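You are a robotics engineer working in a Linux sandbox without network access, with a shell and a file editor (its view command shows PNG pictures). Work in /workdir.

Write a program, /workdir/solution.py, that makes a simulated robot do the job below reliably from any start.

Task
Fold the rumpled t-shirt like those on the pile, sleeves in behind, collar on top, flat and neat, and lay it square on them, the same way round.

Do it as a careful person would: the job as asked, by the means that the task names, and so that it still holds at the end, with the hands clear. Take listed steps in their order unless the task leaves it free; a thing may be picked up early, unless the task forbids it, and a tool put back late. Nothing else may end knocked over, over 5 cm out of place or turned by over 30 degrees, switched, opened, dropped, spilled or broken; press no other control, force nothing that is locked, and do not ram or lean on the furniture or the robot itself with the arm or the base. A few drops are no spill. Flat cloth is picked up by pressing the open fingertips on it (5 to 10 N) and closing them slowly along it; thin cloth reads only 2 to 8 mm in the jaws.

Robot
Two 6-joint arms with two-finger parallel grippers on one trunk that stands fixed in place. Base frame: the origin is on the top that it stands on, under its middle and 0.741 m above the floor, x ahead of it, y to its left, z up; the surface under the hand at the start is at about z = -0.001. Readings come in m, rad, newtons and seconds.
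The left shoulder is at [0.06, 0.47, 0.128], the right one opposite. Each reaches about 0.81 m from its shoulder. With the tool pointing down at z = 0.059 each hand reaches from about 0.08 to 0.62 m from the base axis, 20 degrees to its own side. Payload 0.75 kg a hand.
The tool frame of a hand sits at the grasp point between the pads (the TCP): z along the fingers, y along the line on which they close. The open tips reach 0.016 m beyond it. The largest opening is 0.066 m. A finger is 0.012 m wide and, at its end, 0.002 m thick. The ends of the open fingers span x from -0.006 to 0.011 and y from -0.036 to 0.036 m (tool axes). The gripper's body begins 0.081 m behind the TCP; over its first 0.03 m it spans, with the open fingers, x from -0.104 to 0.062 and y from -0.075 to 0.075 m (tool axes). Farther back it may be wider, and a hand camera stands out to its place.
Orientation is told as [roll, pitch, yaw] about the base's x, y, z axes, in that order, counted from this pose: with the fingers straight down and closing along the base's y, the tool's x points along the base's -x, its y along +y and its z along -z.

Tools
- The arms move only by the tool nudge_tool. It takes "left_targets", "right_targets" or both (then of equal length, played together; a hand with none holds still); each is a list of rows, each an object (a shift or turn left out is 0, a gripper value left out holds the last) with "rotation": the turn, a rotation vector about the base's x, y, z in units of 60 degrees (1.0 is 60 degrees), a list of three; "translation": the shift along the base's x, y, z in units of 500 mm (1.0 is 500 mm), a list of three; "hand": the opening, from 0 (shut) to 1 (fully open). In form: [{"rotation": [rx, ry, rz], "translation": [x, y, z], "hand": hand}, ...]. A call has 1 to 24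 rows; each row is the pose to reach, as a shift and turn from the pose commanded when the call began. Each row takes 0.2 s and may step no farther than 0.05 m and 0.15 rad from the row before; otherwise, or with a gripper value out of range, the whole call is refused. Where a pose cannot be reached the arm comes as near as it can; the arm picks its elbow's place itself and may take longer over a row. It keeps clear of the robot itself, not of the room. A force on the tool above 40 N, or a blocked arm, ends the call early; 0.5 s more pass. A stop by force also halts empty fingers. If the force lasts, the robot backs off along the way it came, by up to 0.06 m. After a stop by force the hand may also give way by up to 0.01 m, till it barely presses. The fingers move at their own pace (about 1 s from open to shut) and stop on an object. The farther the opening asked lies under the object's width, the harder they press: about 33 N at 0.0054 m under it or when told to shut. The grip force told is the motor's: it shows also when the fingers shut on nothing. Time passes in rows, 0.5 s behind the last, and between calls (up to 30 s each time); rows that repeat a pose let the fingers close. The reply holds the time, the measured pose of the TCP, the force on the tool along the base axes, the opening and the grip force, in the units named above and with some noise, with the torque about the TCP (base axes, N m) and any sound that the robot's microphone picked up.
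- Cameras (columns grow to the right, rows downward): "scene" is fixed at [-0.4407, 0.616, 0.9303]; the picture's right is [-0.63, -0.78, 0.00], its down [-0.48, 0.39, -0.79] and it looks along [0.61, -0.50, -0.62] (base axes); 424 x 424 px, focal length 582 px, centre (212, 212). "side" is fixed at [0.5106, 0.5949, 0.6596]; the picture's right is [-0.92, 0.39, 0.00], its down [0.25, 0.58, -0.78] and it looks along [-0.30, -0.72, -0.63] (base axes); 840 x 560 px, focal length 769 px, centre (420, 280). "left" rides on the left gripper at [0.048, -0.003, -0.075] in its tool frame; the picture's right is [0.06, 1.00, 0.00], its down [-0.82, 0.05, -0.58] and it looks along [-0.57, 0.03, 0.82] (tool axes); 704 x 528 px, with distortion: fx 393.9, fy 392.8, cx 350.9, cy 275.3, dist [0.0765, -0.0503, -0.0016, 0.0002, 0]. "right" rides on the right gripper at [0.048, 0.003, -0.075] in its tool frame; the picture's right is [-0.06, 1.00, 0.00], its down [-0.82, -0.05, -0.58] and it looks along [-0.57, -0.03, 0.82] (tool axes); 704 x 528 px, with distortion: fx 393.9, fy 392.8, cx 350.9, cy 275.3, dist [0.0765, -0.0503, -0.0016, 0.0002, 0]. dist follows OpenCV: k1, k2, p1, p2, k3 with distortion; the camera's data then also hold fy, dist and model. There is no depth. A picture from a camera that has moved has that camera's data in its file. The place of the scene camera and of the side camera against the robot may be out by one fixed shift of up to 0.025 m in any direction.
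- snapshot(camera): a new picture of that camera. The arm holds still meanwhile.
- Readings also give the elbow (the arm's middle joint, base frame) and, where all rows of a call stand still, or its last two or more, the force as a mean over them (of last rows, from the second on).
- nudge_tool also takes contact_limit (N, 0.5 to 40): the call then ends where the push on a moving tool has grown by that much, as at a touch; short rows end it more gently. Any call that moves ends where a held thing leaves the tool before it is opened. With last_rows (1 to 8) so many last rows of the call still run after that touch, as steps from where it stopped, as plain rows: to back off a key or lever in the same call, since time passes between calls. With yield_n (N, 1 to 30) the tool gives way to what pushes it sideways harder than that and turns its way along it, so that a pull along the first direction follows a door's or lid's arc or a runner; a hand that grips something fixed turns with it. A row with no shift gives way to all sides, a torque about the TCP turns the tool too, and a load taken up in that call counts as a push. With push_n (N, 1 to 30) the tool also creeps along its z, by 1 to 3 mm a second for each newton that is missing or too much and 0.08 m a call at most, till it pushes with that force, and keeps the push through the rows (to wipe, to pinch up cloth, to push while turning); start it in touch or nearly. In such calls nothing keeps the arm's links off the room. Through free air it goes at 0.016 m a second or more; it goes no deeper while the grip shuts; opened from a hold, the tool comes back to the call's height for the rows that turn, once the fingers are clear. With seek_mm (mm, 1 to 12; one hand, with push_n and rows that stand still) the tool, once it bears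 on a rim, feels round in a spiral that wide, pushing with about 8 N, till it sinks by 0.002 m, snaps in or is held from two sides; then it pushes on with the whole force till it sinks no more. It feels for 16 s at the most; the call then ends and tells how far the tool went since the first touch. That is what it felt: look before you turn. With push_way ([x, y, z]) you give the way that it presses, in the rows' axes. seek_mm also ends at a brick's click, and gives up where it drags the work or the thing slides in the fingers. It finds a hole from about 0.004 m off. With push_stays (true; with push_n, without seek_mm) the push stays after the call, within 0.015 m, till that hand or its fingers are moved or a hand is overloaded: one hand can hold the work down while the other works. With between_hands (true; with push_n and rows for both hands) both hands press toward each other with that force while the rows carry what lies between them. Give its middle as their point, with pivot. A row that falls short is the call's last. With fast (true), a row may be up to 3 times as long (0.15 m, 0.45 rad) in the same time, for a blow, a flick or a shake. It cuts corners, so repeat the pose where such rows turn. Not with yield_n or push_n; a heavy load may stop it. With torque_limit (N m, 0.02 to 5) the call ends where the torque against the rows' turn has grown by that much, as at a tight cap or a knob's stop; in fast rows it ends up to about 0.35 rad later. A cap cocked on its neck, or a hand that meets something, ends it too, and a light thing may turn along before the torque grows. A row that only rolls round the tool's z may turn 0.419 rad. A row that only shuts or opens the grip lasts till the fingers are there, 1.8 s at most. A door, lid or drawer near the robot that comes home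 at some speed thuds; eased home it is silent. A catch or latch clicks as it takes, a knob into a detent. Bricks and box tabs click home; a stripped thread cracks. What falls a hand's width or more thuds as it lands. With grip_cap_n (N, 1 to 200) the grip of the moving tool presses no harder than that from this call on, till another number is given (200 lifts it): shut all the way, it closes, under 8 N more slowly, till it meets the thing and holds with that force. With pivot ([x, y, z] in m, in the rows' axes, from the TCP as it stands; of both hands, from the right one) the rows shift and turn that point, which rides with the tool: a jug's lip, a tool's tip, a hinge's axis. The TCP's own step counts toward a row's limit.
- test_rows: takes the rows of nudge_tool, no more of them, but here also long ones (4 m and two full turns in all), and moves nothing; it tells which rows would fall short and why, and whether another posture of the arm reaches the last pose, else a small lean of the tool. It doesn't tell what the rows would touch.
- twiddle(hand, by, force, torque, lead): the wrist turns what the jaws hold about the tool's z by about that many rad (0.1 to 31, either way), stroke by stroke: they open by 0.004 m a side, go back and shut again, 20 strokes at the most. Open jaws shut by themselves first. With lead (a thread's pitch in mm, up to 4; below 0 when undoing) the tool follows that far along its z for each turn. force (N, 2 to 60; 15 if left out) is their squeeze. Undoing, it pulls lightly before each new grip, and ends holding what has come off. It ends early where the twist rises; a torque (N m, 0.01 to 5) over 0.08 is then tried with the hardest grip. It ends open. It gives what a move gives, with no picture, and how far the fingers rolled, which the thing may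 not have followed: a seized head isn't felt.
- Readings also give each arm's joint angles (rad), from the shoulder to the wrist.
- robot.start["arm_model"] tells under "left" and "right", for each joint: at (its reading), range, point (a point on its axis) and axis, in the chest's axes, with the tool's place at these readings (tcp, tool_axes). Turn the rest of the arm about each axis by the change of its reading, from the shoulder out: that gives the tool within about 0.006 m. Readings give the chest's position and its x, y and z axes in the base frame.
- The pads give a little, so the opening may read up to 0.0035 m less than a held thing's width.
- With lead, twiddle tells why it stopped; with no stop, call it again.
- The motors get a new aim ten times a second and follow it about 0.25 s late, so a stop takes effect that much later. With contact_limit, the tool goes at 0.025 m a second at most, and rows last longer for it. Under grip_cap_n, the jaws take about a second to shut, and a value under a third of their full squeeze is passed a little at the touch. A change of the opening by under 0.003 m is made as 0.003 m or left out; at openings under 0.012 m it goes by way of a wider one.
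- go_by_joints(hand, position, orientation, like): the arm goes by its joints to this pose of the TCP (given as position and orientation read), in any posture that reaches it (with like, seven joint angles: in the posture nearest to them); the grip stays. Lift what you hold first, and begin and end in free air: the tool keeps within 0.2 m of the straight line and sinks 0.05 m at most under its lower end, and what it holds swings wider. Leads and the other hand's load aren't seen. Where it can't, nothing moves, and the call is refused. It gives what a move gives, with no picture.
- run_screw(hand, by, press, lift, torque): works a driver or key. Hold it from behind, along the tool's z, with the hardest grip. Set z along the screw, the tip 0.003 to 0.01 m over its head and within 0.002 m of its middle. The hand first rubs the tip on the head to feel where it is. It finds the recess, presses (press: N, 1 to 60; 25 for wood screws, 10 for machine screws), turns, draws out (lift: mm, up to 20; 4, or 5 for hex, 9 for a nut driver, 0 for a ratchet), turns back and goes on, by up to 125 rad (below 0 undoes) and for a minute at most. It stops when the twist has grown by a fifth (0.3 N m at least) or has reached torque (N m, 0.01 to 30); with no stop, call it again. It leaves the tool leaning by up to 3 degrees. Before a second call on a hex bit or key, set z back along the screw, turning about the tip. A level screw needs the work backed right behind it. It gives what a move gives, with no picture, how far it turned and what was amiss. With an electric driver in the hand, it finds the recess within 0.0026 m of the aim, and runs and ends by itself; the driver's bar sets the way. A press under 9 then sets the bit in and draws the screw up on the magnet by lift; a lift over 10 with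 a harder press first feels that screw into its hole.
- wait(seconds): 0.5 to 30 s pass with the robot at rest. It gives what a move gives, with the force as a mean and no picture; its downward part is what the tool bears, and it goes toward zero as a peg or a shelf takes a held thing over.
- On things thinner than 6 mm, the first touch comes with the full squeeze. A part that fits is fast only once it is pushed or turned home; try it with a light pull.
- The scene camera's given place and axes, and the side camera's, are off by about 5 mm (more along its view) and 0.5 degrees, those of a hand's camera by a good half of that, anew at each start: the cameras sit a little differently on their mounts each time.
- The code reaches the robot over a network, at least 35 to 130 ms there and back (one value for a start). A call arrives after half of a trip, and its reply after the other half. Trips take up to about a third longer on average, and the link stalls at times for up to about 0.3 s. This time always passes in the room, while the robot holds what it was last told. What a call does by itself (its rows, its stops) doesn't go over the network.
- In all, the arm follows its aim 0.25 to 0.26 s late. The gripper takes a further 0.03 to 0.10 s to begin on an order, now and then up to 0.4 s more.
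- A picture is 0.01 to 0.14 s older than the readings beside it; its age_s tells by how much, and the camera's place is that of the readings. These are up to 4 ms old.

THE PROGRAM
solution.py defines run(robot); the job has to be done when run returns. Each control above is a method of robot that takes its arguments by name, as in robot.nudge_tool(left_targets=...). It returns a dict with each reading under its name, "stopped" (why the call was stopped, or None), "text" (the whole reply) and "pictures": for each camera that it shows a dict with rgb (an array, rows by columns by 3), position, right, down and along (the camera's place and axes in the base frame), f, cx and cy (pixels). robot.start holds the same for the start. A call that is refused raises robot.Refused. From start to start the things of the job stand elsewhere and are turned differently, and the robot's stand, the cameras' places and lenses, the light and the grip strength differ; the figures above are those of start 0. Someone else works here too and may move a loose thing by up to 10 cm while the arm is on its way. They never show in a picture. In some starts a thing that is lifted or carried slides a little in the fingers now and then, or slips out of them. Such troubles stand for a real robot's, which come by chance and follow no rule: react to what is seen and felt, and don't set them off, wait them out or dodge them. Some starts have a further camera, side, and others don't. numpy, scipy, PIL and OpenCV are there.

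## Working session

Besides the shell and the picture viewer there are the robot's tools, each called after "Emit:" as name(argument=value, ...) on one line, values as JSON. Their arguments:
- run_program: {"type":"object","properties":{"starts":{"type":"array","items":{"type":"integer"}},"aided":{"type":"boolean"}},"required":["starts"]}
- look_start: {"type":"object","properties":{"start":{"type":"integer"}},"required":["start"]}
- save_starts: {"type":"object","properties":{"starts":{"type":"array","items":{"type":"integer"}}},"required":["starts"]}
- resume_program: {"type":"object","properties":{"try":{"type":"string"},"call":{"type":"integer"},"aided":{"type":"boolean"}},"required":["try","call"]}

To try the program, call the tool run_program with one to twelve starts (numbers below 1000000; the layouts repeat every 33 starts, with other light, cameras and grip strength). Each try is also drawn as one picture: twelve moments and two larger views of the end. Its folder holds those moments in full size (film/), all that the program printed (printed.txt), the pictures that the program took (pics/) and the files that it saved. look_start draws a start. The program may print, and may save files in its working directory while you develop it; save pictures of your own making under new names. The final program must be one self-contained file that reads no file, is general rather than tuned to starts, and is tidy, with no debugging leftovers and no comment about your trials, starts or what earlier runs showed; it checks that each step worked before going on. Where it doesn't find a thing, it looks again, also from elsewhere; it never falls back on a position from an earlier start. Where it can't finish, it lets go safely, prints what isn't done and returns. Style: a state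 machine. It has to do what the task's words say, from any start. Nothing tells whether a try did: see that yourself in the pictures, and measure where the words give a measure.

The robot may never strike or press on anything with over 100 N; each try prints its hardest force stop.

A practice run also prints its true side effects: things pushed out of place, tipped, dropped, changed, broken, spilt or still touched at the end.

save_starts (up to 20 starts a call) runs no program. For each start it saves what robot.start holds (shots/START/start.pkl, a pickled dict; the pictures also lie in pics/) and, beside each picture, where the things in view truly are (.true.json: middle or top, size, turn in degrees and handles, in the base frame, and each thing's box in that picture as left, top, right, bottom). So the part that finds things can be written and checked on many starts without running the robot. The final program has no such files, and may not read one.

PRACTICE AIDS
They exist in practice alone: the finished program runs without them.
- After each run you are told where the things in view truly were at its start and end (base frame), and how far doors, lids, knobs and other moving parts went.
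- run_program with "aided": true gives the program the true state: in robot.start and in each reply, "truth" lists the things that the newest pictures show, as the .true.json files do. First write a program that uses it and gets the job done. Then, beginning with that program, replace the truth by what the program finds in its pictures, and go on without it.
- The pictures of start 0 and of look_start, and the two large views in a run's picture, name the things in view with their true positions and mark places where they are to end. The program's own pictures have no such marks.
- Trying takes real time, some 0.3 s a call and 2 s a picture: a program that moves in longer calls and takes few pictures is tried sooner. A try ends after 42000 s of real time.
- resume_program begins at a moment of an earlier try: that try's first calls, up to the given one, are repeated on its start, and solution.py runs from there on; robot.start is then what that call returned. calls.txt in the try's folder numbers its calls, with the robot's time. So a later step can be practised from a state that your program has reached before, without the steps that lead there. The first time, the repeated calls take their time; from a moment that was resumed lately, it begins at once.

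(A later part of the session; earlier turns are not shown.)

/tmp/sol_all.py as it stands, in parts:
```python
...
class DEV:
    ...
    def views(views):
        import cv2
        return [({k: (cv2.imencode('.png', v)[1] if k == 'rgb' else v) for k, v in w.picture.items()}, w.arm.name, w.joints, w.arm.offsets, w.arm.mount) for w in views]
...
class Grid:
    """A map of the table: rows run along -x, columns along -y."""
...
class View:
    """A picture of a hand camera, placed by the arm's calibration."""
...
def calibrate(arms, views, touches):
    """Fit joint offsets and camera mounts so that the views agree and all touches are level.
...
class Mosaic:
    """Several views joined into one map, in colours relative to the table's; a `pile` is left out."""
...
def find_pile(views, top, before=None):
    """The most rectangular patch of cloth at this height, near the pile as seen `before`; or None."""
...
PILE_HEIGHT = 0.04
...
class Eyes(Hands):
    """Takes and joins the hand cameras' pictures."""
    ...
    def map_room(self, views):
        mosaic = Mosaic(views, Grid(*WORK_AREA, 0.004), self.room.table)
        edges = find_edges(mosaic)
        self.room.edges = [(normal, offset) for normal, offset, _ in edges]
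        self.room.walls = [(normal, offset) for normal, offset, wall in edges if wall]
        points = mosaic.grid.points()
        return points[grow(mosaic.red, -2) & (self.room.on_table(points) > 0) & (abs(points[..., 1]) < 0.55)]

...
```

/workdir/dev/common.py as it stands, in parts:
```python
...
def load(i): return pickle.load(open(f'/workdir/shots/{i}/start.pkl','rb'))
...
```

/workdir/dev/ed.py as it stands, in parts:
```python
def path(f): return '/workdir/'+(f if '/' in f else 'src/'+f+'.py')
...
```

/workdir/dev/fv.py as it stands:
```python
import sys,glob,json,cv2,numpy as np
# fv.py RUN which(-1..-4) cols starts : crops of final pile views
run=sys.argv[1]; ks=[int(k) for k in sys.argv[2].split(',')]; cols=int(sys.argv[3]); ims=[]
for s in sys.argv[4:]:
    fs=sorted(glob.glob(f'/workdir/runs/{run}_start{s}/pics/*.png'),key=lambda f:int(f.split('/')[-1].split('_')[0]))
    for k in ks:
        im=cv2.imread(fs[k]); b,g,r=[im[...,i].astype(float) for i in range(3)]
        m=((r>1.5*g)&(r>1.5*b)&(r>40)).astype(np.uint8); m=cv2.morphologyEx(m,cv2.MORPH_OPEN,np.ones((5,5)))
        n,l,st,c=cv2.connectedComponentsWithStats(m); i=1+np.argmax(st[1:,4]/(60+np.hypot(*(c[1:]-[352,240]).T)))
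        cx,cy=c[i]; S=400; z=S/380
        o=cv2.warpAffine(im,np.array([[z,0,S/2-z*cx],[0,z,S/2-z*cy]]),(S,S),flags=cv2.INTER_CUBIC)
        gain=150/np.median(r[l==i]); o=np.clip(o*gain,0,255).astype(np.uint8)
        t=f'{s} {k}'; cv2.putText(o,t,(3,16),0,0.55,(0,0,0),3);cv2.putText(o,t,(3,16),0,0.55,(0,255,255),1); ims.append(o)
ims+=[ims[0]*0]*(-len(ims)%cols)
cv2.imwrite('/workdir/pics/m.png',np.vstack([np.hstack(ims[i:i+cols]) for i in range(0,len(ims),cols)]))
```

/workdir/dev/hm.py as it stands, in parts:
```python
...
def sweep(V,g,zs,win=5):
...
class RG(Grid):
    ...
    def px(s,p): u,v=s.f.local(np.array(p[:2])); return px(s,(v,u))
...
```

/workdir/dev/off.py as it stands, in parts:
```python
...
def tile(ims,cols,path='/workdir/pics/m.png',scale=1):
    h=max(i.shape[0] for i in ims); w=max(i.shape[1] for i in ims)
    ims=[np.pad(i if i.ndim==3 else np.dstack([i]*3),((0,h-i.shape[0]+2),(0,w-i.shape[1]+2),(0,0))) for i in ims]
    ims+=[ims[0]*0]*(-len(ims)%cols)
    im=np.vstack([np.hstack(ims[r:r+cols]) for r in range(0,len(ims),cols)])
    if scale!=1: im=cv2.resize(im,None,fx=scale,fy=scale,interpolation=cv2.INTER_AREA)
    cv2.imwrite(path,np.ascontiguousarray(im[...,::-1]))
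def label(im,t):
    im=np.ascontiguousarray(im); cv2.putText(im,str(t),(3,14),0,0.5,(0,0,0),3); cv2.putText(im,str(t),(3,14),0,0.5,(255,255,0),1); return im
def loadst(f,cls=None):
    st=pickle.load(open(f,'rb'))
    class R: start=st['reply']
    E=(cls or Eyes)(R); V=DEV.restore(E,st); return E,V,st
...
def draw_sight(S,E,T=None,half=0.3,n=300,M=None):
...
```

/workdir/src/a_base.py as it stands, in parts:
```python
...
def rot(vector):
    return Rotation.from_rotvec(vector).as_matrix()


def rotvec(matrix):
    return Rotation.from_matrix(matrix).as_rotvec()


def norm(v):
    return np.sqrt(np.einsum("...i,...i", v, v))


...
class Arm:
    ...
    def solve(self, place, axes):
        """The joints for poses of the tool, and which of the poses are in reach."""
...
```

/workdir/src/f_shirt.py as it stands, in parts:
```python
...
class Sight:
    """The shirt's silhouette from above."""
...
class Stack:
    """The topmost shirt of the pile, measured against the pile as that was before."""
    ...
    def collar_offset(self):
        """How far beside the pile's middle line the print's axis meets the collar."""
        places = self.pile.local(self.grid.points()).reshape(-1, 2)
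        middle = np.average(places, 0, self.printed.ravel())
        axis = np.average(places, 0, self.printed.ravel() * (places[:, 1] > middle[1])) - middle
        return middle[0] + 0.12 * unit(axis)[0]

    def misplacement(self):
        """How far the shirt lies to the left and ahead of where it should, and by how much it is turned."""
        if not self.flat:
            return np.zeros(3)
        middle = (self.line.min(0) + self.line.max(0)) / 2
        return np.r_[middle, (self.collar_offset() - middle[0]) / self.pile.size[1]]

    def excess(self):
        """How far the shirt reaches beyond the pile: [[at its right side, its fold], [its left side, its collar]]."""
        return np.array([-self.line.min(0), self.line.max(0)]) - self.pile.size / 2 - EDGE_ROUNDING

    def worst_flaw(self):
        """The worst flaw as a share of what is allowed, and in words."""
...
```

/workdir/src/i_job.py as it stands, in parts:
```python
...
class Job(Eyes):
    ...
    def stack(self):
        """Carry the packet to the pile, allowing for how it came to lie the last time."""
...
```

```bash
cd /workdir && cat src/h_tracks.py
```

```text
# ---------------------------------------------------------------- the moves

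# Laying hanging cloth: the hands' share of their way, and their height as a share of the cloth's length.
LAYING = np.array([(0.0, 1.0), (0.25, 0.87), (0.55, 0.64), (0.8, 0.37), (0.94, 0.14), (1.0, 0.0)])
HEADROOM = 0.06
LOW = 0.022
SETTLING_ROWS = 4
FLARE = 0.1
# The sleeves are laid this much towards the waist, which narrows the shoulders; they widen again in the air.
TAPER = 0.016


def stroke(drop, drag, tilt):
    """Rows of distance from the site, height and tilt that lay cloth down taut."""
    share, height = LAYING.T
    rows = np.c_[(drop + drag) * (1 - share), LOW + (drop - LOW) * height, tilt * share]
    return np.vstack([[drop + drag + 0.03, drop + HEADROOM, 0]] * SETTLING_ROWS + [rows])


def swing_of(line):
    """The angle of the line from the right hand to the left one, zero when the hands are side by side."""
    return wrap(heading(line) - np.pi / 2)


def both_tracks(states, step=0.04, longest=0.78):
    """The left and the right hand's track for states of their middle's x, y, height, swing, tilt and width.

    Where one hand cannot go so far, it stays nearer to its end, and the other one keeps the width."""
    rows = spaced(states, step)
    middle, (height, swing, tilt, width) = rows[:, :2], rows[:, 2:].T
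    spots = {hand: middle + hand * width[:, None] / 2 * across(way(swing)) for hand in (1, -1)}
    for hand in spots:
        spots[hand][1:] = within_reach(spots[hand], height, spots[hand][-1], hand, longest)[1:]
        spots[-hand] = spots[hand] + width[:, None] * unit(spots[-hand] - spots[hand])
    turn = swing - swing[0] + wrap(swing_of(spots[1] - spots[-1]) - swing)
    return [np.c_[spots[hand], height, turn, tilt, 0 * tilt] for hand in spots]


def clear_of_post(xy, bow):
    """A spot near `xy` from where hanging cloth passes in front of the post."""
    return np.array([max(xy[0], 0.14) + bow, xy[1]])


def hanging(corner, centre, site, bow):
    """Lift the shirt by one corner, and lay it as a strip."""
    turn = wrap(heading(site.up) - heading(corner.inward))
    rows = stroke(DIAGONAL - 0.01, 0.04, 0.5)
    track = [(*corner.grip, 0, 0, 0), (*(0.7 * corner.grip + 0.3 * centre), 0.15, 0, 0),
             (*clear_of_post(centre, bow), rows[0, 1] - 0.01, turn, 0)]
    track += [(*site(0, v), z, turn, tilt) for v, z, tilt in rows]
    return twisted(heading(corner.inward), spaced(track))


def lifting(grips, centre, site, side, width, rows, bow, tilt=0.0):
    """Tracks that lift the shirt by the left and the right hand's grip, and lay it by the rows of a stroke."""
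    middle, line = grips.mean(0), grips[0] - grips[1]
    first, last = swing_of(line), swing_of(side * across(site.up))
    above = clear_of_post((middle + centre) / 2, bow)
    states = [(*middle, 0, first, tilt, norm(line)), (*(0.7 * middle + 0.3 * above), 0.13, first, 0, norm(line)),
              (*above, rows[0, 1], 0.7 * first + 0.3 * last, 0, width)]
    return both_tracks(states + [(*site(0, v), z, last, slant, width) for v, z, slant in rows])


def spreading(corners, width, centre, site, side, bow):
    """Stretch the shirt between two corners, and lay it."""
    grips = np.array([corner.grip for corner in corners])
    rows = stroke(np.interp(width, [0.3, 0.42], [0.43, 0.325]), 0.02, 0.3)
    holds = []
    for corner, track, other in zip(corners, lifting(grips, centre, site, side, width, rows, bow), grips[::-1]):
        risen = np.minimum(np.maximum.accumulate(track[:, 2]) / 0.25, 1)
        track[:, 3] += risen * wrap(heading(other - corner.grip) - heading(corner.inward))
        holds.append(twisted(heading(corner.inward), track))
    return holds


def halving(grips, tilt, site, side, bow):
    """Lift the shirt by both ends of its waist, and lay it doubled, the collar's half below."""
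    line = grips[0] - grips[1]
    rows = stroke(PACKET_LENGTH, 0.015, -0.8)
    tracks = lifting(grips, grips.mean(0), site, side, max(norm(line), 0.293), rows, bow, tilt)
    return [twisted(heading(side * across(line)), track, 0.4, opening=0.042, deeper=way(heading(s * line) + track[:, 3]))
            for track, s in zip(tracks, (-1, 1))]


def tugging(corner, shift):
    """Slide the shirt along the table by one sleeve, which draws both sleeves out straight."""
    turn = wrap(heading(-shift) - heading(corner.inward))
    track = [(*(corner.grip + share * shift), z, part * turn, part * 0.3)
             for share, z, part in ((0, 0, 0), (0.15, 0.013, 0.3), (0.5, 0.013, 1), (1, 0.01, 1))]
    return twisted(heading(corner.inward), spaced(track, 0.015), 0.6)


def side_folding(fold, side, crease, layers):
    """Swing one side over by its sleeve, about the line that is `crease` from the middle."""
    u, v = fold.frame.local(fold.sleeve(side).grip)
    # About half of a sleeve's slack comes out on the way.
    slack = max(FLAT_SLEEVE[0] - ARMPIT[0] - 0.015 - (side * u - fold.width / 2), 0)
    radius, low = side * u - crease + slack / 4, 0.025 + 0.005 * layers
    slant = ((FLAT_SLEEVE[1] - v) / 2 - TAPER) / 2
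    track = [(*fold.frame(u, v), 0, 0, 0)] + [
        (*fold.frame(u - side * share * radius, v + share * slant), max(height * radius, low), 0, tilt)
        for share, height, tilt in ((0.28, 0.45, -0.07), (0.7, 0.82, -0.2), (1.2, 0.85, -0.4), (1.7, 0.5, -0.58),
                                    (2, 0, -0.65))]
    track, inward = spaced(track, 0.03), -side * across(fold.frame.up)
    return twisted(heading(inward), track, 0.4, deeper=np.outer(np.linspace(1, -1, len(track)), inward))


def stacking(start, size, aim, side, bow, spare=0.0):
    """Lift the packet by the corners of its fold, and lay it with its other face up and its middle on `aim`.

    The hands keep `spare` farther from each other and from what stands behind the pile."""
    (width, length), inset = size, 0.003
    # Beside an arm's base the packet is laid a little away from it, and the far arm has to stretch and to start short.
    near, far = (LEFT_SHOULDER * (1, s * np.sign(aim.origin[1]), 1) for s in (1, -1))
    aside = np.interp(norm(aim.origin - near[:2]), [0.25, 0.28], [0.006, 0]) * side * np.sign(near[1])
    give = np.interp(norm(at(aim(0, 0.14), 0.25) - far), [0.86, 0.92], [0, 0.01])
    goal = Frame(aim(aside, 0.026 + spare - length / 2), aim.up)
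    first, last = swing_of(side * across(start.up)), swing_of(-side * across(goal.up))
    apart, taut, top, low = width - 0.045 + spare, width - 0.033 + spare, length + 0.015, PILE_HEIGHT + 0.04
    lift = ((inset, 0, 0.3), (0.05, 0.09, 0.3), (0.12, 0.16, 0.15), (0.18, 0.2, 0), (0.18, 0.26, 0))
    share, height = LAYING.T
    lay = np.c_[inset + (length + 0.012 - spare - 2 * give) * (1 - share), low + (top - low) * height, -0.3 * share]
    lay = np.vstack([[0.16, 0.29, 0]] + [[lay[0, 0], top + 0.025, 0]] * (SETTLING_ROWS + 3) + [lay])
    states = [(*start(0, v), z, first, slant, apart) for v, z, slant in lift]
    states.append((*clear_of_post((start(0, 0.18) + goal(0, 0.16)) / 2, bow), 0.28, (first + last) / 2, 0, taut))
    states += [(*goal(0, v), z, last, slant, taut) for v, z, slant in lay]

    def hold(track, sign, slant, splay):
        """Whatever the fingers' slant to the packet, the inner one comes down on the same spot."""
        grounded = 1 - np.minimum(np.maximum.accumulate(track[:, 2]) / 0.2, 1)
        landed = np.interp(np.maximum.accumulate(track[::-1, 2])[::-1], [low, top], [1, 0])
        inward = heading(start.up) - sign * slant
        shift = 0.021 * (way(heading(start.up) - sign * 0.8) - way(inward))
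        # The packet hangs as wide as it lay if the fingers keep nearly their angle to its edges.
        angles = np.c_[slant * (1 - grounded), 0 * grounded, splay + grounded * (FLARE - slant)]
        return Hold(inward, track + np.c_[np.outer(grounded, at(shift, 0)), sign * angles], cost=0.5 * abs(slant - 0.8),
                    opening=0.044, deeper=-sign * across(way(heading(start.up) + track[:, 3])),
                    trail=at(np.outer(np.sqrt(1 - (1 - landed) ** 2), goal.up), grounded + landed - 1),
                    stiffness=((8, 2), (0.3, 0.08), (4, 1)))

    return [[hold(track, sign, slant, splay)
             for slant in (0.4, 0.8, 1.1) for splay in (0.2, 0.55, 0.9, 1.25) if splay > slant - 0.6]
            for track, sign in zip(both_tracks(states, 0.035, 0.8 + give), (side, -side))]
```

```bash
cd /workdir && cat src/a_base.py | sed -n '1,200p'; sed -n '1,75p' src/e_look.py; grep -n "class View" -A32 src/b_vision.py; cat dev/off.py
```

```text
from contextlib import suppress
from functools import lru_cache
from itertools import product

import cv2
import numpy as np
from scipy import ndimage
from scipy.optimize import least_squares
from scipy.spatial.transform import Rotation

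cv2.setNumThreads(1)

# ---------------------------------------------------------------- geometry

UP = np.array([0.0, 0.0, 1.0])


def rot_about(k, angle):
    matrix = np.zeros(np.shape(angle) + (3, 3))
    i, j = (k + 1) % 3, (k + 2) % 3
    matrix[..., k, k] = 1
    matrix[..., i, i] = matrix[..., j, j] = np.cos(angle)
    matrix[..., j, i] = np.sin(angle)
    matrix[..., i, j] = -matrix[..., j, i]
    return matrix


def rot_x(angle):
    return rot_about(0, angle)


def rot_y(angle):
    return rot_about(1, angle)


def rot_z(angle):
    return rot_about(2, angle)


def rot(vector):
    return Rotation.from_rotvec(vector).as_matrix()


def rotvec(matrix):
    return Rotation.from_matrix(matrix).as_rotvec()


def norm(v):
    return np.sqrt(np.einsum("...i,...i", v, v))


def unit(v):
    v = np.asarray(v, float)
    return v / (norm(v)[..., None] + 1e-12)


def heading(v):
    return np.arctan2(v[..., 1], v[..., 0])


def way(angle):
    return np.stack([np.cos(angle), np.sin(angle)], -1)


def across(v):
    return np.stack([-v[..., 1], v[..., 0]], -1)


def wrap(angle):
    return (angle + np.pi) % (2 * np.pi) - np.pi


def at(xy, z):
    xy = np.asarray(xy, float)
    return np.stack(np.broadcast_arrays(xy[..., 0], xy[..., 1], z), -1)


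def tool_axes(yaw, lean=0.0):
    """Fingers down, closing across `yaw`, their tips swung towards `yaw` by `lean`."""
    return rot_z(yaw) @ rot_y(np.pi - lean)


class Frame:
    """A place and a direction on the table, or arrays of them."""

    def __init__(self, origin, up):
        self.origin, self.up = np.asarray(origin, float), np.asarray(up, float)

    def __call__(self, u, v):
        return self.origin + np.asarray(u)[..., None] * across(self.up) + np.asarray(v)[..., None] * self.up

    def __getitem__(self, k):
        return Frame(self.origin[k], self.up[k])

    def local(self, xy):
        return (xy - self.origin) @ np.array([across(self.up), self.up]).T


# ---------------------------------------------------------------- the arms

LEFT_SHOULDER = np.array([0.06, 0.47, 0.128])
UPPER_ARM, FOREARM, HAND, UPPER_ARM_BEND = 0.3059, 0.3, 0.1998, 0.1958
JOINT_LOW = np.array([-2.96, -1.73, 0.12, -2.0, 0.12, -2.9])
JOINT_HIGH = np.array([2.96, 1.16, 3.0, 2.0, 2.1, 2.9])
TIP = 0.016
FULL_REACH = 0.603
PUSH_DEPTH = 0.004
FULL_OPENING = 0.066
CAMERA_PLACE = np.array([0.048, 0.0, -0.075])
CAMERA_TILT = 0.61
ROW_STEP, ROW_TURN, MAX_ROWS = 0.048, 0.145, 24
# Spheres (x, y, z, radius) in tool axes that wrap the hand.
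HAND_SPHERES = np.array([
    [0, 0, -0.035, 0.022], [0, 0.048, -0.1, 0.036], [0, -0.048, -0.1, 0.036],
    [-0.082, 0, -0.108, 0.038], [0.045, 0, -0.085, 0.022], [0, 0, -0.15, 0.04],
    [0, 0, -0.2, 0.04]])
ARM_RADII = np.r_[HAND_SPHERES[:, 3], np.full(6, 0.036)]


def pose_of(reply, name):
    turn = Rotation.from_euler("xyz", reply[name + "_orientation"]).as_matrix()
    return np.array(reply[name + "_position"], float), turn @ tool_axes(0.0)


class Arm:
    """One arm. Joints and poses are the true ones: the readings plus the fitted offsets."""

    def __init__(self, name, side):
        self.name, self.side = name, side
        self.shoulder = LEFT_SHOULDER * (1, side, 1)
        self.offsets = np.zeros(6)
        self.mount = np.zeros(6)
        self.joints = None
        self.commanded = None
        self.anchored = False
        self.hand = 1.0

    def read_joints(self, reply):
        q, s = reply[self.name + "_joint angles"], -self.side
        return np.array([s * q[0], q[1], q[3], s * q[4], q[5], s * q[6]])

    def links(self, q):
        waist, upper, bend, twist, tilt, roll = np.moveaxis(q, -1, 0)
        elbow = self.shoulder + UPPER_ARM * (rot_z(waist) @ rot_y(upper + UPPER_ARM_BEND))[..., 2]
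        forearm = rot_z(waist) @ rot_y(upper + bend)
        return elbow, elbow + FOREARM * forearm[..., 2], forearm @ rot_z(twist) @ rot_y(tilt) @ rot_z(roll)

    def forward(self, q):
        _, wrist, axes = self.links(q)
        return wrist + HAND * axes[..., 2], axes

    def solve(self, place, axes):
        """The joints for poses of the tool, and which of the poses are in reach."""
        wrist = place - HAND * axes[..., 2] - self.shoulder
        reach = np.clip(norm(wrist), 0.12, FULL_REACH)
        waist, slope = heading(wrist), np.arctan2(norm(wrist[..., :2]), wrist[..., 2])
        gap = UPPER_ARM ** 2 - FOREARM ** 2
        upper = slope - np.arccos((reach ** 2 + gap) / (2 * UPPER_ARM * reach)) - UPPER_ARM_BEND
        fore = slope + np.arccos((reach ** 2 - gap) / (2 * FOREARM * reach))
        m = rot_y(-fore) @ rot_z(-waist) @ axes
        q = np.stack([waist, upper, fore - upper, np.arctan2(m[..., 1, 2], m[..., 0, 2]),
                      np.arccos(np.clip(m[..., 2, 2], -1, 1)), np.arctan2(m[..., 2, 1], -m[..., 2, 0])], -1)
        return q, (reach == norm(wrist)) & (q > JOINT_LOW).all(-1) & (q < JOINT_HIGH).all(-1)

    def inverse(self, place, axes):
        q, reached = self.solve(place, axes)
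        return q if reached else None

    def spheres(self, q):
        elbow, wrist, axes = self.links(q)
        hand = wrist[..., None, :] + (HAND_SPHERES[:, :3] + HAND * UP) @ np.swapaxes(axes, -1, -2)
        forearm = elbow[..., None, :] + np.linspace(0, 0.85, 6)[:, None] * (wrist - elbow)[..., None, :]
        return np.concatenate([hand, forearm], -2)

    def bearing(self, xy):
        return heading(np.asarray(xy)[..., :2] - self.shoulder[:2])

    @property
    def pose(self):
        return self.forward(self.joints)


class Rig:
    """Both arms behind the robot's controls."""

    def __init__(self, robot):
        self.robot, self.reply = robot, robot.start
        self.left, self.right = Arm("left", 1), Arm("right", -1)
        self.arms = (self.left, self.right)
        for arm in self.arms:
            self.adopt_reading(arm)

    def adopt_reading(self, arm):
        arm.commanded, arm.anchored = pose_of(self.reply, arm.name), False
        arm.joints = arm.read_joints(self.reply) + arm.offsets

    def anchor(self, arm):
        """Command the present pose absolutely, so that the base of the relative rows is known."""
        place, axes = arm.commanded
        angles = Rotation.from_matrix(axes @ tool_axes(0.0).T).as_euler("xyz")
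# ---------------------------------------------------------------- looking

# Camera place, spot faced and heading of the picture's top, for the left arm; mirrored for the right.
OVERVIEW = (((0.25, 0.25, 0.50), (0.22, 0.20), -2.1), ((0.12, 0.20, 0.48), (0.00, 0.20), -2.27),
            ((0.33, 0.17, 0.48), (0.40, 0.15), -1.57), ((0.27, 0.25, 0.47), (0.40, 0.22), -0.17))
WORK_AREA = ((-0.45, -0.7), (0.8, 0.7))
EYE_HEIGHT = 0.44


class Eyes(Hands):
    """Takes and joins the hand cameras' pictures."""

    def overview(self):
        self.rest(self.arms)
        views = []
        for eye, spot, top in OVERVIEW:
            self.travel({arm: eye_joints(arm, np.multiply(eye, [1, arm.side, 1]), at(spot, 0) * [1, arm.side, 1],
                                         top * arm.side) for arm in self.arms})
            views += [self.snapshot(arm) for arm in self.arms]
        self.rest(self.arms)
        return views

    def views_of(self, arm, wishes):
        """Pictures for rows of (spot, camera height, turn of the picture)."""
        self.rest([self.other(arm)])
        views = []
        for xy, height, turn in wishes:
            q = self.vantage(arm, xy, height, turn * arm.side)
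            if q is not None:
                self.travel({arm: q})
                views.append(self.snapshot(arm))
        return views

    def views_over(self, spots, axis, height):
        """Pictures from above some spots, each by the nearer arm, with their free middle along the heading `axis`."""
        views = []
        for arm in self.arms:
            wishes = [(xy, height, wrap(2 * (axis - arm.bearing(xy)) + arm.side) / 2 * arm.side - 0.5)
                      for xy in spots if (xy[1] > 0) == (arm is self.left)]
            if wishes:
                views += self.views_of(arm, wishes)
        return views

    def look(self, ends, height):
        """The shirt as it lies about two spots, with more pictures where a part of it is hidden."""
        axis = heading(ends[1] - ends[0])
        spots = [end + s * 0.06 * across(way(axis)) for end, order in zip(ends, (1, -1)) for s in (order, -order)]
        views = self.views_over(spots, axis, EYE_HEIGHT)
        sight = Sight(views, self.room, height)
        for turn in (1.0, -1.0, 0.5):
            if norm(sight.centre - np.mean(ends, 0)) > 0.07:
                spots = ends = sight.ends()
            elif len(sight.unseen) > 25:
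                spots = [sight.unseen[norm(sight.unseen - np.median(sight.unseen, 0)).argmin()]]
            else:
                break
            views += self.views_over(spots, axis + turn, EYE_HEIGHT)
            sight = Sight(views, self.room, height)
        self.rest(self.arms)
        return sight

    def still_lies(self, sight, reach):
        """Whether the cloth under a hovering hand lies as it was seen."""
        spot = reach.hold.track[0, :2]
        grid = Grid(spot - 0.07, spot + 0.07, 0.002)
        now = Mosaic([self.snapshot(reach.arm)], grid, self.room.table + sight.height, self.room.pile)
        before = sight.grid.sample(sight.mosaic.red.astype(np.float32), grid.points()) > 0.5
        changed = grow(now.seen & (now.red != before), -5)
        DEV.hover(now, before, changed)  #DEV
        return changed.sum() * grid.step ** 2 < 4e-4

    def look_at_pile(self):
        pile = self.room.pile
        spots = [pile.frame(u, v) for u, v in ((0.05, 0.07), (-0.05, 0.07), (-0.05, -0.07), (0.05, -0.07))]
        views = self.views_over(spots, heading(pile.up), 0.4)
45:class View:
46-    """A picture of a hand camera, placed by the arm's calibration."""
47-
48-    def __init__(self, picture, arm, joints):
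49-        self.picture, self.arm, self.joints = picture, arm, joints
50-        self.rgb = np.ascontiguousarray(picture["rgb"], np.uint8)
51-        place, axes = arm.forward(joints)
52-        self.local_place = axes.T @ (np.asarray(picture["position"]) - place)
53-        self.local_axes = axes.T @ np.stack([picture[k] for k in ("right", "down", "along")], 1)
54-        self.free = np.full(self.rgb.shape[:2], 255, np.uint8)
55-        size = self.rgb.shape[1::-1]
56-        cv2.fillPoly(self.free, [(outline * size).astype(np.int32) for outline in FINGER_OUTLINES], 0)
57-
58-    def pose(self, errors=None):
59-        errors = np.r_[self.arm.offsets, self.arm.mount] if errors is None else errors
60-        place, axes = self.arm.forward(self.joints + errors[:6])
61-        return place + axes @ (self.local_place + errors[9:]), axes @ rot(errors[6:9]) @ self.local_axes
62-
63-    def project(self, points):
64-        place, axes = self.pose()
65-        local = ((points - place) @ axes).astype(np.float32)
66-        depth = np.maximum(local[..., 2], 1e-3)
67-        x, y = local[..., 0] / depth, local[..., 1] / depth
68-        c = self.picture
69-        k1, k2, p1, p2, k3 = (float(k) for k in c.get("dist", np.zeros(5)))
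70-        r = np.minimum(x * x + y * y, 1.6)
71-        bend = 1 + r * (k1 + r * (k2 + r * k3))
72-        u = c["cx"] + c["f"] * (x * bend + 2 * p1 * x * y + p2 * (r + 2 * x * x))
73-        v = c["cy"] + c.get("fy", c["f"]) * (y * bend + p1 * (r + 2 * y * y) + 2 * p2 * x * y)
74-        return np.where(r < 1.6, u, -9).astype(np.float32), v.astype(np.float32)
75-
76-    def from_above(self, grid, height):
77-        """The picture cast on a level plane, and where it is free of the fingers."""
import os,sys,pickle,glob,json
os.environ['OFFLINE']='1'
src=''.join(open(f).read() for f in ['/workdir/src/dev.py']+sorted(glob.glob('/workdir/src/[a-z]_*.py')))
open('/tmp/sol_all.py','w').write(src); exec(compile(src,'/tmp/sol_all.py','exec'))
def mkviews(raw,arms=None,cal=True):
    arms=arms or (Arm('left',1),Arm('right',-1)); out=[]
    for p,n,q,off,mount in raw:
        a=arms[n=='right']; a.joints=q
        if cal: a.offsets,a.mount=off,mount
        p=dict(p); p['rgb']=cv2.imdecode(p['rgb'],1); out.append(View(p,a,q))
    return arms,out
def tile(ims,cols,path='/workdir/pics/m.png',scale=1):
    h=max(i.shape[0] for i in ims); w=max(i.shape[1] for i in ims)
    ims=[np.pad(i if i.ndim==3 else np.dstack([i]*3),((0,h-i.shape[0]+2),(0,w-i.shape[1]+2),(0,0))) for i in ims]
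    ims+=[ims[0]*0]*(-len(ims)%cols)
    im=np.vstack([np.hstack(ims[r:r+cols]) for r in range(0,len(ims),cols)])
    if scale!=1: im=cv2.resize(im,None,fx=scale,fy=scale,interpolation=cv2.INTER_AREA)
    cv2.imwrite(path,np.ascontiguousarray(im[...,::-1]))
def label(im,t):
    im=np.ascontiguousarray(im); cv2.putText(im,str(t),(3,14),0,0.5,(0,0,0),3); cv2.putText(im,str(t),(3,14),0,0.5,(255,255,0),1); return im
def loadst(f,cls=None):
    st=pickle.load(open(f,'rb'))
    class R: start=st['reply']
    E=(cls or Eyes)(R); V=DEV.restore(E,st); return E,V,st
def px(g,p): return tuple(np.round(g.cell(np.asarray(p)[:2])[::-1]).astype(int).tolist())
def draw_truth(im,g,ts):
    if ts:
        for i,k in zip('CDABN',ts['own_corners']+[ts['neck']]): cv2.circle(im,px(g,k),2,(0,0,255),-1); cv2.putText(im,i,px(g,k),0,0.45,(0,0,160))
def layouts():
    out={}
    for s,(d,T) in pickle.load(open('/workdir/dev/layouts.pkl','rb')).items():
        r=Room(); r.__dict__.update(d)
        if d['pile']: r.pile=Packet.__new__(Packet); r.pile.__dict__.update(d['pile'])
        out[s]=(r,T)
    return out
def draw_room(r,g):
    P=g.points(); im=np.full(g.shape+(3,),235,'u1'); im[r.on_table(P)<0]=(150,120,90)
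    for n,o in r.walls: im[P@n>o]=(60,60,60)
    im[r.off_plates(P)<0]=(150,150,190); im[norm(P)<0.05]=0
    for s in (1,-1): im[norm(P-[0.06,0.47*s])<0.09]=(70,70,110)
    if r.pile: im[r.pile.outside(P)<0]=(200,60,60); cv2.line(im,px(g,r.pile.centre),px(g,r.pile.centre+0.1*r.pile.up),(255,255,255),2)
    return im
def use(*names):
    for n in names: exec(open(f'/workdir/dev/{n}.py').read(),globals())
sys.tracebacklimit=-2
def draw_sight(S,E,T=None,half=0.3,n=300,M=None):
    c=(S.cloth.max(0)+S.cloth.min(0))/2; g=Grid(c-half,c+half,2*half/n); im=np.clip(Mosaic(S.views,g,E.room.table+S.height).colour*220,0,255).astype('u1')
    if M: cv2.polylines(im,[np.array([px(g,p) for p in M.frame(*OUTLINE.T)])],True,(0,150,0))
    for p in S.outline[::4]: cv2.circle(im,px(g,p),0,(0,0,0))
    for k in S.corners:
        if k.angle<140: cv2.putText(im,'%d'%k.angle,tuple(np.add(px(g,k.tip-0.03*k.inward),(-10,4)).tolist()),0,0.35,(0,0,0))
    if M:
        for k in M.sleeves:
            if k: cv2.circle(im,px(g,k.tip),5,(0,200,0))
    draw_truth(im,g,T); return im,g
```

```bash
cd /workdir && sed -n '95,140p' src/e_look.py; grep -n "def snapshot" -A12 src/*.py; cat > /tmp/t.py <<'EOF'
import sys; sys.path.insert(0,'/workdir/dev')
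from off import *
for s in ('089_start125','089_start100','088_start45'):
    for f in sorted(glob.glob(f'/workdir/runs/{s}/st*.pkl'))[2:3]:
        E,V,st=loadst(f)
        for v in V[::2]: print(v.arm.name,v.local_place*1e3,rotvec(v.local_axes)*1e3)
EOF
python3 /tmp/t.py; ls runs/090_start9748/pics | grep png | head -24 | tr '\n' ' '
```

```text
    def survey(self):
        """Find the table and the pile, and calibrate the arms on what lies there."""
        views = self.overview()
        cloth = self.map_room(views)
        if len(cloth) < 500:
            raise Trouble("no shirts are to be seen")
        middles = cloth[[cloth[:, 1].argmax(), cloth[:, 1].argmin()]]
        for _ in range(10):
            nearest = norm(cloth[:, None] - middles).argmin(1)
            middles = np.array([cloth[nearest == k].mean(0) for k in (0, 1)])
        for arm, (own, far) in zip(self.arms, (middles, middles[::-1])):
            views += self.views_of(arm, [(own, 0.3, -2.0), (far, 0.4, -0.7), (far, 0.36, 1.0),
                                         (own, 0.4, 0.6), (own, 0.3, 2.0)])
        calibrate(self.arms, views, [])
        touches = []
        for arm in self.arms[::-1]:
            self.rest([self.other(arm)])
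            spots = Grid((-0.2, -0.3), (0.4, 0.3), 0.02).points().reshape(-1, 2)
            spots = spots[(abs(norm(spots - arm.shoulder[:2]) - 0.4) < 0.16) & (self.room.free(spots) > 0.04)]
            bare = np.array([norm(cloth[::5] - spot).min() for spot in spots])
            for spot in spots[np.argsort(0.1 * norm(spots - [0.27, 0]) - np.minimum(bare, 0.07))]:
                q = arm.inverse(at(spot, 0.02), tool_axes(arm.bearing(spot)))
                if q is not None and self.room.clearance(arm, q) > 0.03:
                    touches.append((arm, self.touch_table(arm, spot)))
                    break
        self.rest(self.arms)
        self.room.table = calibrate(self.arms, views, touches)[0]
        self.map_room(views)
        self.room.pile = find_pile(views, self.room.table + PILE_HEIGHT)
        return views


src/a_base.py:253:    def snapshot(self, arm):
src/a_base.py-254-        picture = self.robot.snapshot(camera=arm.name)["pictures"][arm.name]
src/a_base.py-255-        return View(picture, arm, arm.read_joints(self.reply))
src/a_base.py-256-
src/a_base.py-257-
left [ 48.538  -3.525 -77.302] [-489.42  -459.063 1458.929]
right [ 47.165   3.502 -75.292] [-471.59  -501.054 1576.69 ]
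left [ 48.325  -3.487 -77.584] [-490.175 -460.829 1457.493]
left [ 48.156  -3.186 -77.318] [-489.854 -462.79  1458.993]
left [ 48.332  -3.286 -76.763] [-492.41  -461.897 1455.58 ]
right [ 46.954   2.962 -76.302] [-467.225 -499.665 1573.757]
000_left.png 000_right.png 000_scene.png 000_side.png 006_left.png 007_right.png 009_left.png 010_right.png 012_left.png 013_right.png 018_left.png 019_right.png 023_left.png 026_left.png 030_left.png 032_left.png 034_left.png 038_right.png 041_right.png 045_right.png 047_right.png 049_right.png 068_right.png 070_right.png 
```

```bash
cd /workdir/dev && cat > mkend.py <<'EOF'
from off import *
# mkend.py RUN starts : rebuild calibration + an 'end' mark (st99.pkl) from the pictures of a clean run
DEV.quiet=True
LOC={'left':([48.3,-3.4,-77.2],[-490.4,-461.1,1457.7]),'right':([47.1,3.2,-75.8],[-469.4,-500.4,1575.2])}
def files(d): return sorted(glob.glob(d+'/pics/*.png'),key=lambda f:int(f.split('/')[-1].split('_')[0]))
def view(f,arms):
    n=f[:-4].split('_')[-1]; a=arms[n=='right']; p=json.load(open(f[:-4]+'.json')); p['rgb']=cv2.imread(f)[...,::-1].copy()
    R=np.stack([p[k] for k in ('right','down','along')],1); U,_,W=np.linalg.svd(R); A=U@W@rot(np.array(LOC[n][1])/1e3).T
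    q,_=a.solve(np.array(p['position'])-A@np.array(LOC[n][0])/1e3,A); return View(p,a,q)
if __name__=='__main__':
  ref=pickle.load(open('/workdir/runs/089_start125/st09.pkl','rb'))
  for s in sys.argv[2:]:
    d=f'/workdir/runs/{sys.argv[1]}_start{s}'; fs=[f for f in files(d) if '/000_' not in f]
    class R: start=ref['reply']
    E=Eyes(R); V=[view(f,E.arms) for f in fs[:18]]
    E.room.table=calibrate(E.arms,V,[])[0]; E.room.table=calibrate(E.arms,V,[])[0]; E.map_room(V)
    E.room.pile=find_pile(V,E.room.table+PILE_HEIGHT)
    B=[view(f,E.arms) for f in fs[-10:-6]]; E.room.pile=find_pile(B,E.room.pile.top,E.room.pile)
    F=[view(f,E.arms) for f in fs[-4:]]; S=Stack(F,E.room.pile)
    print(s,round(E.room.table,4),E.room.pile.centre,S.worst_flaw(),S.excess().ravel()*1e3,flush=True)
    st=dict(ref,room=E.room.__dict__|{'pile':E.room.pile.__dict__},arms=[a.__dict__ for a in E.arms],truth=None,views=DEV.views(F),before=DEV.views(B),tag='end')
    pickle.dump(st,open(d+'/st99.pkl','wb'))
EOF
time python3 mkend.py 090 1372 8916 4101 1876 7483 7844 2233 7459 2617 9467 5613 9748 && python3 hm.py 6 $(for s in 1372 8916 4101 1876 7483 7844 2233 7459 2617 9467 5613 9748; do echo ../runs/090_start$s/st99.pkl; done)
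```

```text
1372 -0.005 [0.045 0.229] (np.float64(0.6404674427094988), 'its collar is not in the middle') [-3.144 -1.422 10.879  2.145]
8916 -0.005 [ 0.103 -0.213] (np.float64(0.7795695669372031), 'a part of it sticks out') [-0.641 -4.368  1.989 -7.839]
4101 -0.005 [ 0.273 -0.258] (np.float64(0.5870670117443947), 'its collar is not in the middle') [ 1.757 10.162  5.502 -6.046]
1876 -0.005 [ 0.249 -0.244] (np.float64(0.8400278393251128), 'a part of it sticks out') [-1.508  8.196  8.334  1.831]
7483 -0.005 [0.144 0.169] (np.float64(0.5060996723505276), 'it has not the size of the others') [ 5.355  2.691  7.298 -4.836]
7844 -0.005 [0.205 0.202] (np.float64(0.8339364269881284), 'its collar is not in the middle') [-2.356  2.458 -8.449  3.012]
2233 -0.005 [ 0.13  -0.261] (np.float64(0.5181951937236712), 'its collar is not in the middle') [ 0.637  4.557  4.764 -0.786]
7459 -0.005 [ 0.299 -0.235] (np.float64(0.9260376252896088), 'it has not the size of the others') [ 7.177  7.028 15.974 -0.386]
2617 -0.005 [ 0.204 -0.171] (np.float64(0.568583299644156), 'it does not lie square on the others') [-6.606  3.933 14.215  0.963]
9467 -0.005 [ 0.063 -0.227] (np.float64(0.42333367896358637), 'its collar is not in the middle') [ 1.174  7.74   4.747 -6.232]
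5613 -0.005 [0.315 0.274] (np.float64(0.7062487362733129), 'its collar is not in the middle') [ 3.822  4.896 -0.465  2.741]
9748 -0.005 [0.136 0.173] (np.float64(0.7769879083087585), 'it has not the size of the others') [ 4.534  5.216 14.89  -2.281]
real	1m50.324s
user	1m47.322s
sys	0m0.315s
```

View /workdir/pics/m.png

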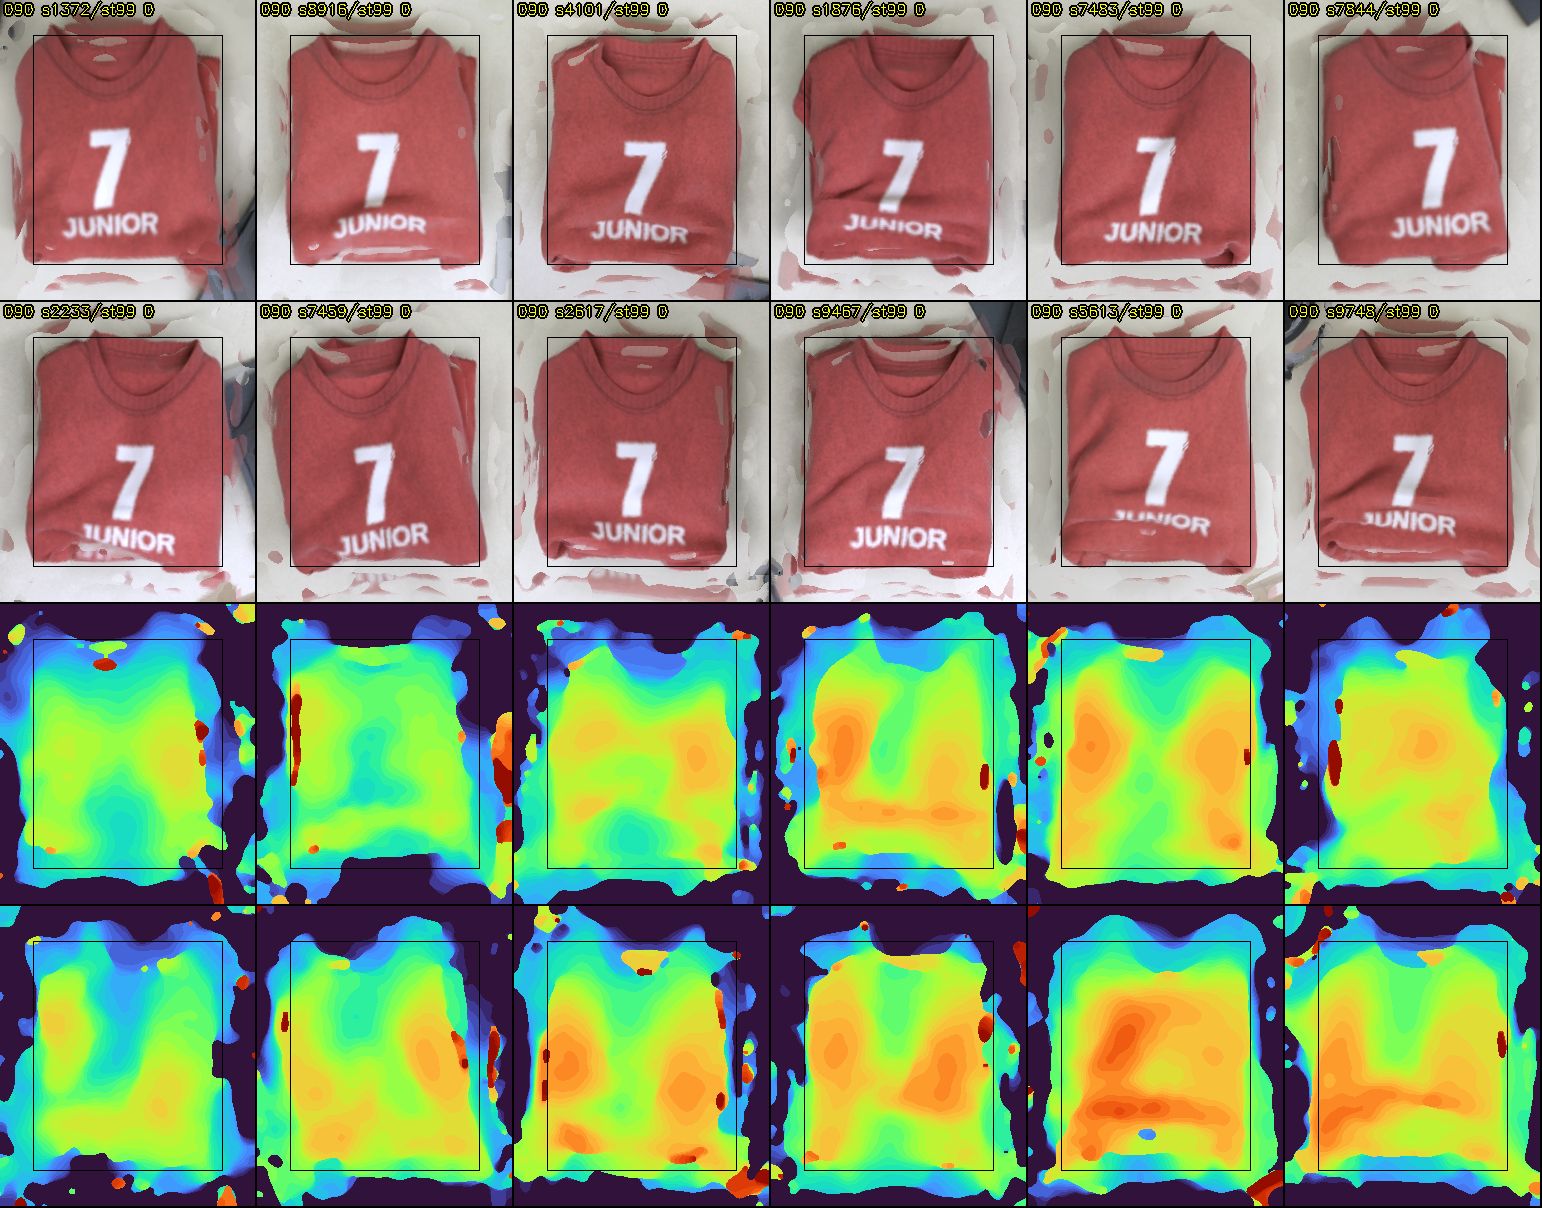

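```bash
cd /workdir; cd dev && cat > sq2.py <<'EOF'
from mkend import *
run,s,cols=sys.argv[1:4]; d=f'/workdir/runs/{run}_start{s}'; E,_,st=loadst(d+'/st99.pkl'); fs=[f for f in files(d) if '/000_' not in f][18:]
groups=[];last=None
for f in fs:
    z=json.load(open(f[:-4]+'.json'))['position'][2]; kind='look' if z>0.3 else 'hover'
    if kind!=last: groups.append((kind,[]))
    groups[-1][1].append(f); last=kind
ims=[]
for i,(k,g) in enumerate(groups):
    if k!='look': continue
    nxt=''.join(f[:-4].split('_')[-1][0] for f in groups[i+1][1]) if i+1<len(groups) else ''
    V=[view(f,E.arms) for f in g]; n=int(sys.argv[4]) if len(sys.argv)>4 else 170
    try: im,_=draw_sight(Sight(V,E.room),E,half=0.28,n=n)
    except Exception as e:
        c=E.room.pile.centre; im=np.clip(Mosaic(V[:4],Grid(c-.17,c+.17,.34/n),E.room.pile.top+.025).colour*220,0,255).astype('u1')
    ims.append(label(im,f"{len(ims)} {g[0].split('/')[-1].split('_')[0]} {nxt}"))
tile(ims,int(cols))
EOF
time python3 sq2.py 090 7459 9
```

```text
real	0m14.160s
user	0m13.036s
sys	0m0.396s
```

View /workdir/pics/m.png

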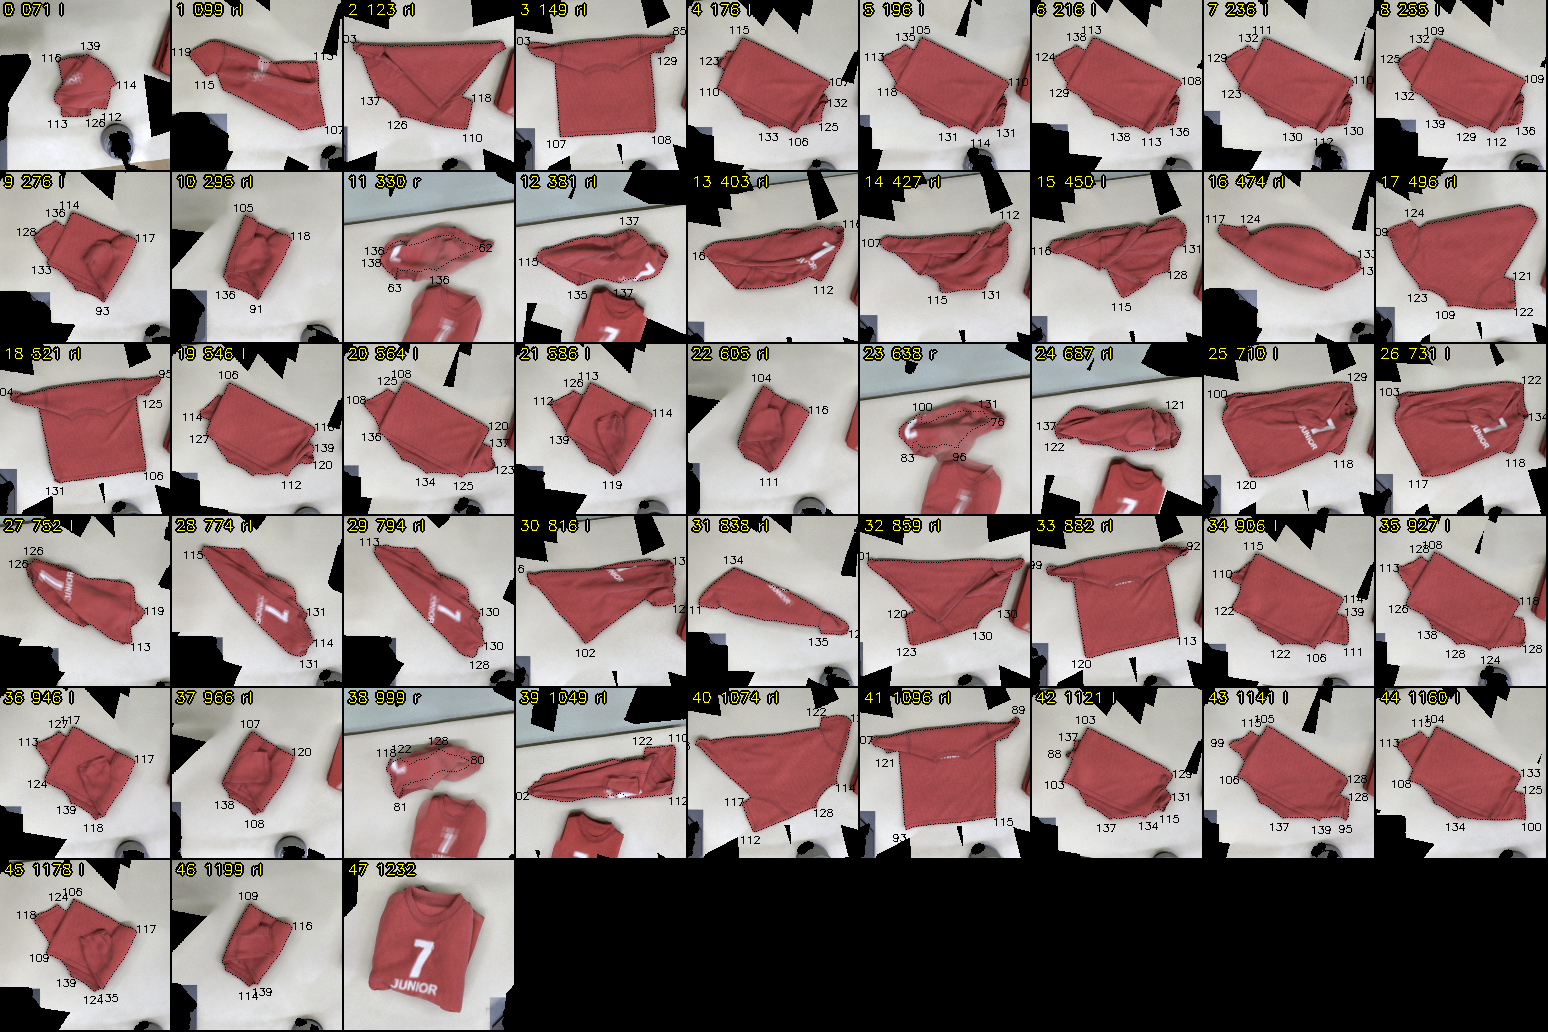

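```bash
cd /workdir/dev && cat > rej.py <<'EOF'
from mkend import *
import hm
# rej.py RUN starts: every stack of a clean run (saved as st9N.pkl), with the packet before it
run=sys.argv[1]; A=[];Bs=[]
for s in sys.argv[2:]:
    d=f'/workdir/runs/{run}_start{s}'; E,_,st=loadst(d+'/st99.pkl'); fs=[f for f in files(d) if '/000_' not in f][18:]
    P=np.array([json.load(open(f[:-4]+'.json'))['position'] for f in fs]); ref=P[-4:]
    hit=[i for i in range(len(P)-3) if norm(P[i:i+4]-ref).max()<0.03]; k=0
    for i in hit:
        if i-6 not in hit: continue
        B=[view(f,E.arms) for f in fs[i-6:i-2]]; pile=find_pile(B,E.room.pile.top,E.room.pile); F=[view(f,E.arms) for f in fs[i:i+4]]; S=Stack(F,pile)
        print(s,k,fs[i].split('/')[-1],np.round(S.worst_flaw()[0],2),S.worst_flaw()[1],np.round(S.excess().ravel()*1e3),round(S.collar_offset()*1e3),S.misplacement())
        g=hm.RG(pile.centre,pile.up,0.15,0.0016); H,C=hm.sweep(F,g,E.room.table+np.arange(0,0.1,0.003),3); im=np.clip(C*220,0,255).astype('u1').copy()
        cv2.rectangle(im,px(g,(0.1145,0.0945)),px(g,(-0.1145,-0.0945)),(0,0,0)); A.append(label(im,f'{s} {k}'))
        j=i-7
        while P[j,2]>0.3: j-=1
        V=[view(f,E.arms) for f in fs[j+1:i-6]]; Si=Sight(V,E.room,0.012); im,_=draw_sight(Si,E,half=0.135,n=160); Bs.append(im); k+=1
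n=int(np.ceil(len(A)/np.ceil(len(A)/10))); ims=[]
for i in range(0,len(A),n): ims+=A[i:i+n]+[A[0]*0]*(n-len(A[i:i+n]))+Bs[i:i+n]+[A[0]*0]*(n-len(A[i:i+n]))
tile(ims,n)
EOF
time python3 rej.py 090 7459 2233 9467 1372
```

```text
7459 0 330_right.png 0.97 it has not the size of the others [ 9.  3. 15. -3.] -12 [ 0.003 -0.003 -0.069]
7459 1 638_right.png 1.32 it has not the size of the others [21. -8. 12. 12.] -12 [-0.004  0.01  -0.033]
7459 2 999_right.png 1.05 it has not the size of the others [10.  4. 17.  2.] 4 [ 0.004 -0.001  0.002]
7459 3 1232_right.png 0.93 it has not the size of the others [ 7.  7. 16. -0.] 20 [ 0.004 -0.004  0.07 ]
2233 0 291_right.png 1.51 its collar is not in the middle [-6.  2. 20.  2.] 38 [0.013 0.    0.112]
2233 1 650_right.png 0.52 its collar is not in the middle [ 1.  5.  5. -1.] -13 [ 0.002 -0.003 -0.069]
9467 0 359_right.png 1.1 its collar is not in the middle [-5.  7. 12.  3.] 28 [ 0.009 -0.002  0.085]
9467 1 627_right.png 0.42 its collar is not in the middle [ 1.  8.  5. -6.] -11 [ 0.002 -0.007 -0.055]
1372 0 248_left.png 0.87 a part of it sticks out [ 3. 11.  8. -4.] -11 [ 0.002 -0.007 -0.058]
1372 1 547_left.png 0.64 its collar is not in the middle [-3. -1. 11.  2.] 16 [0.007 0.002 0.041]
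real	0m19.774s
user	0m19.040s
sys	0m0.217s
```

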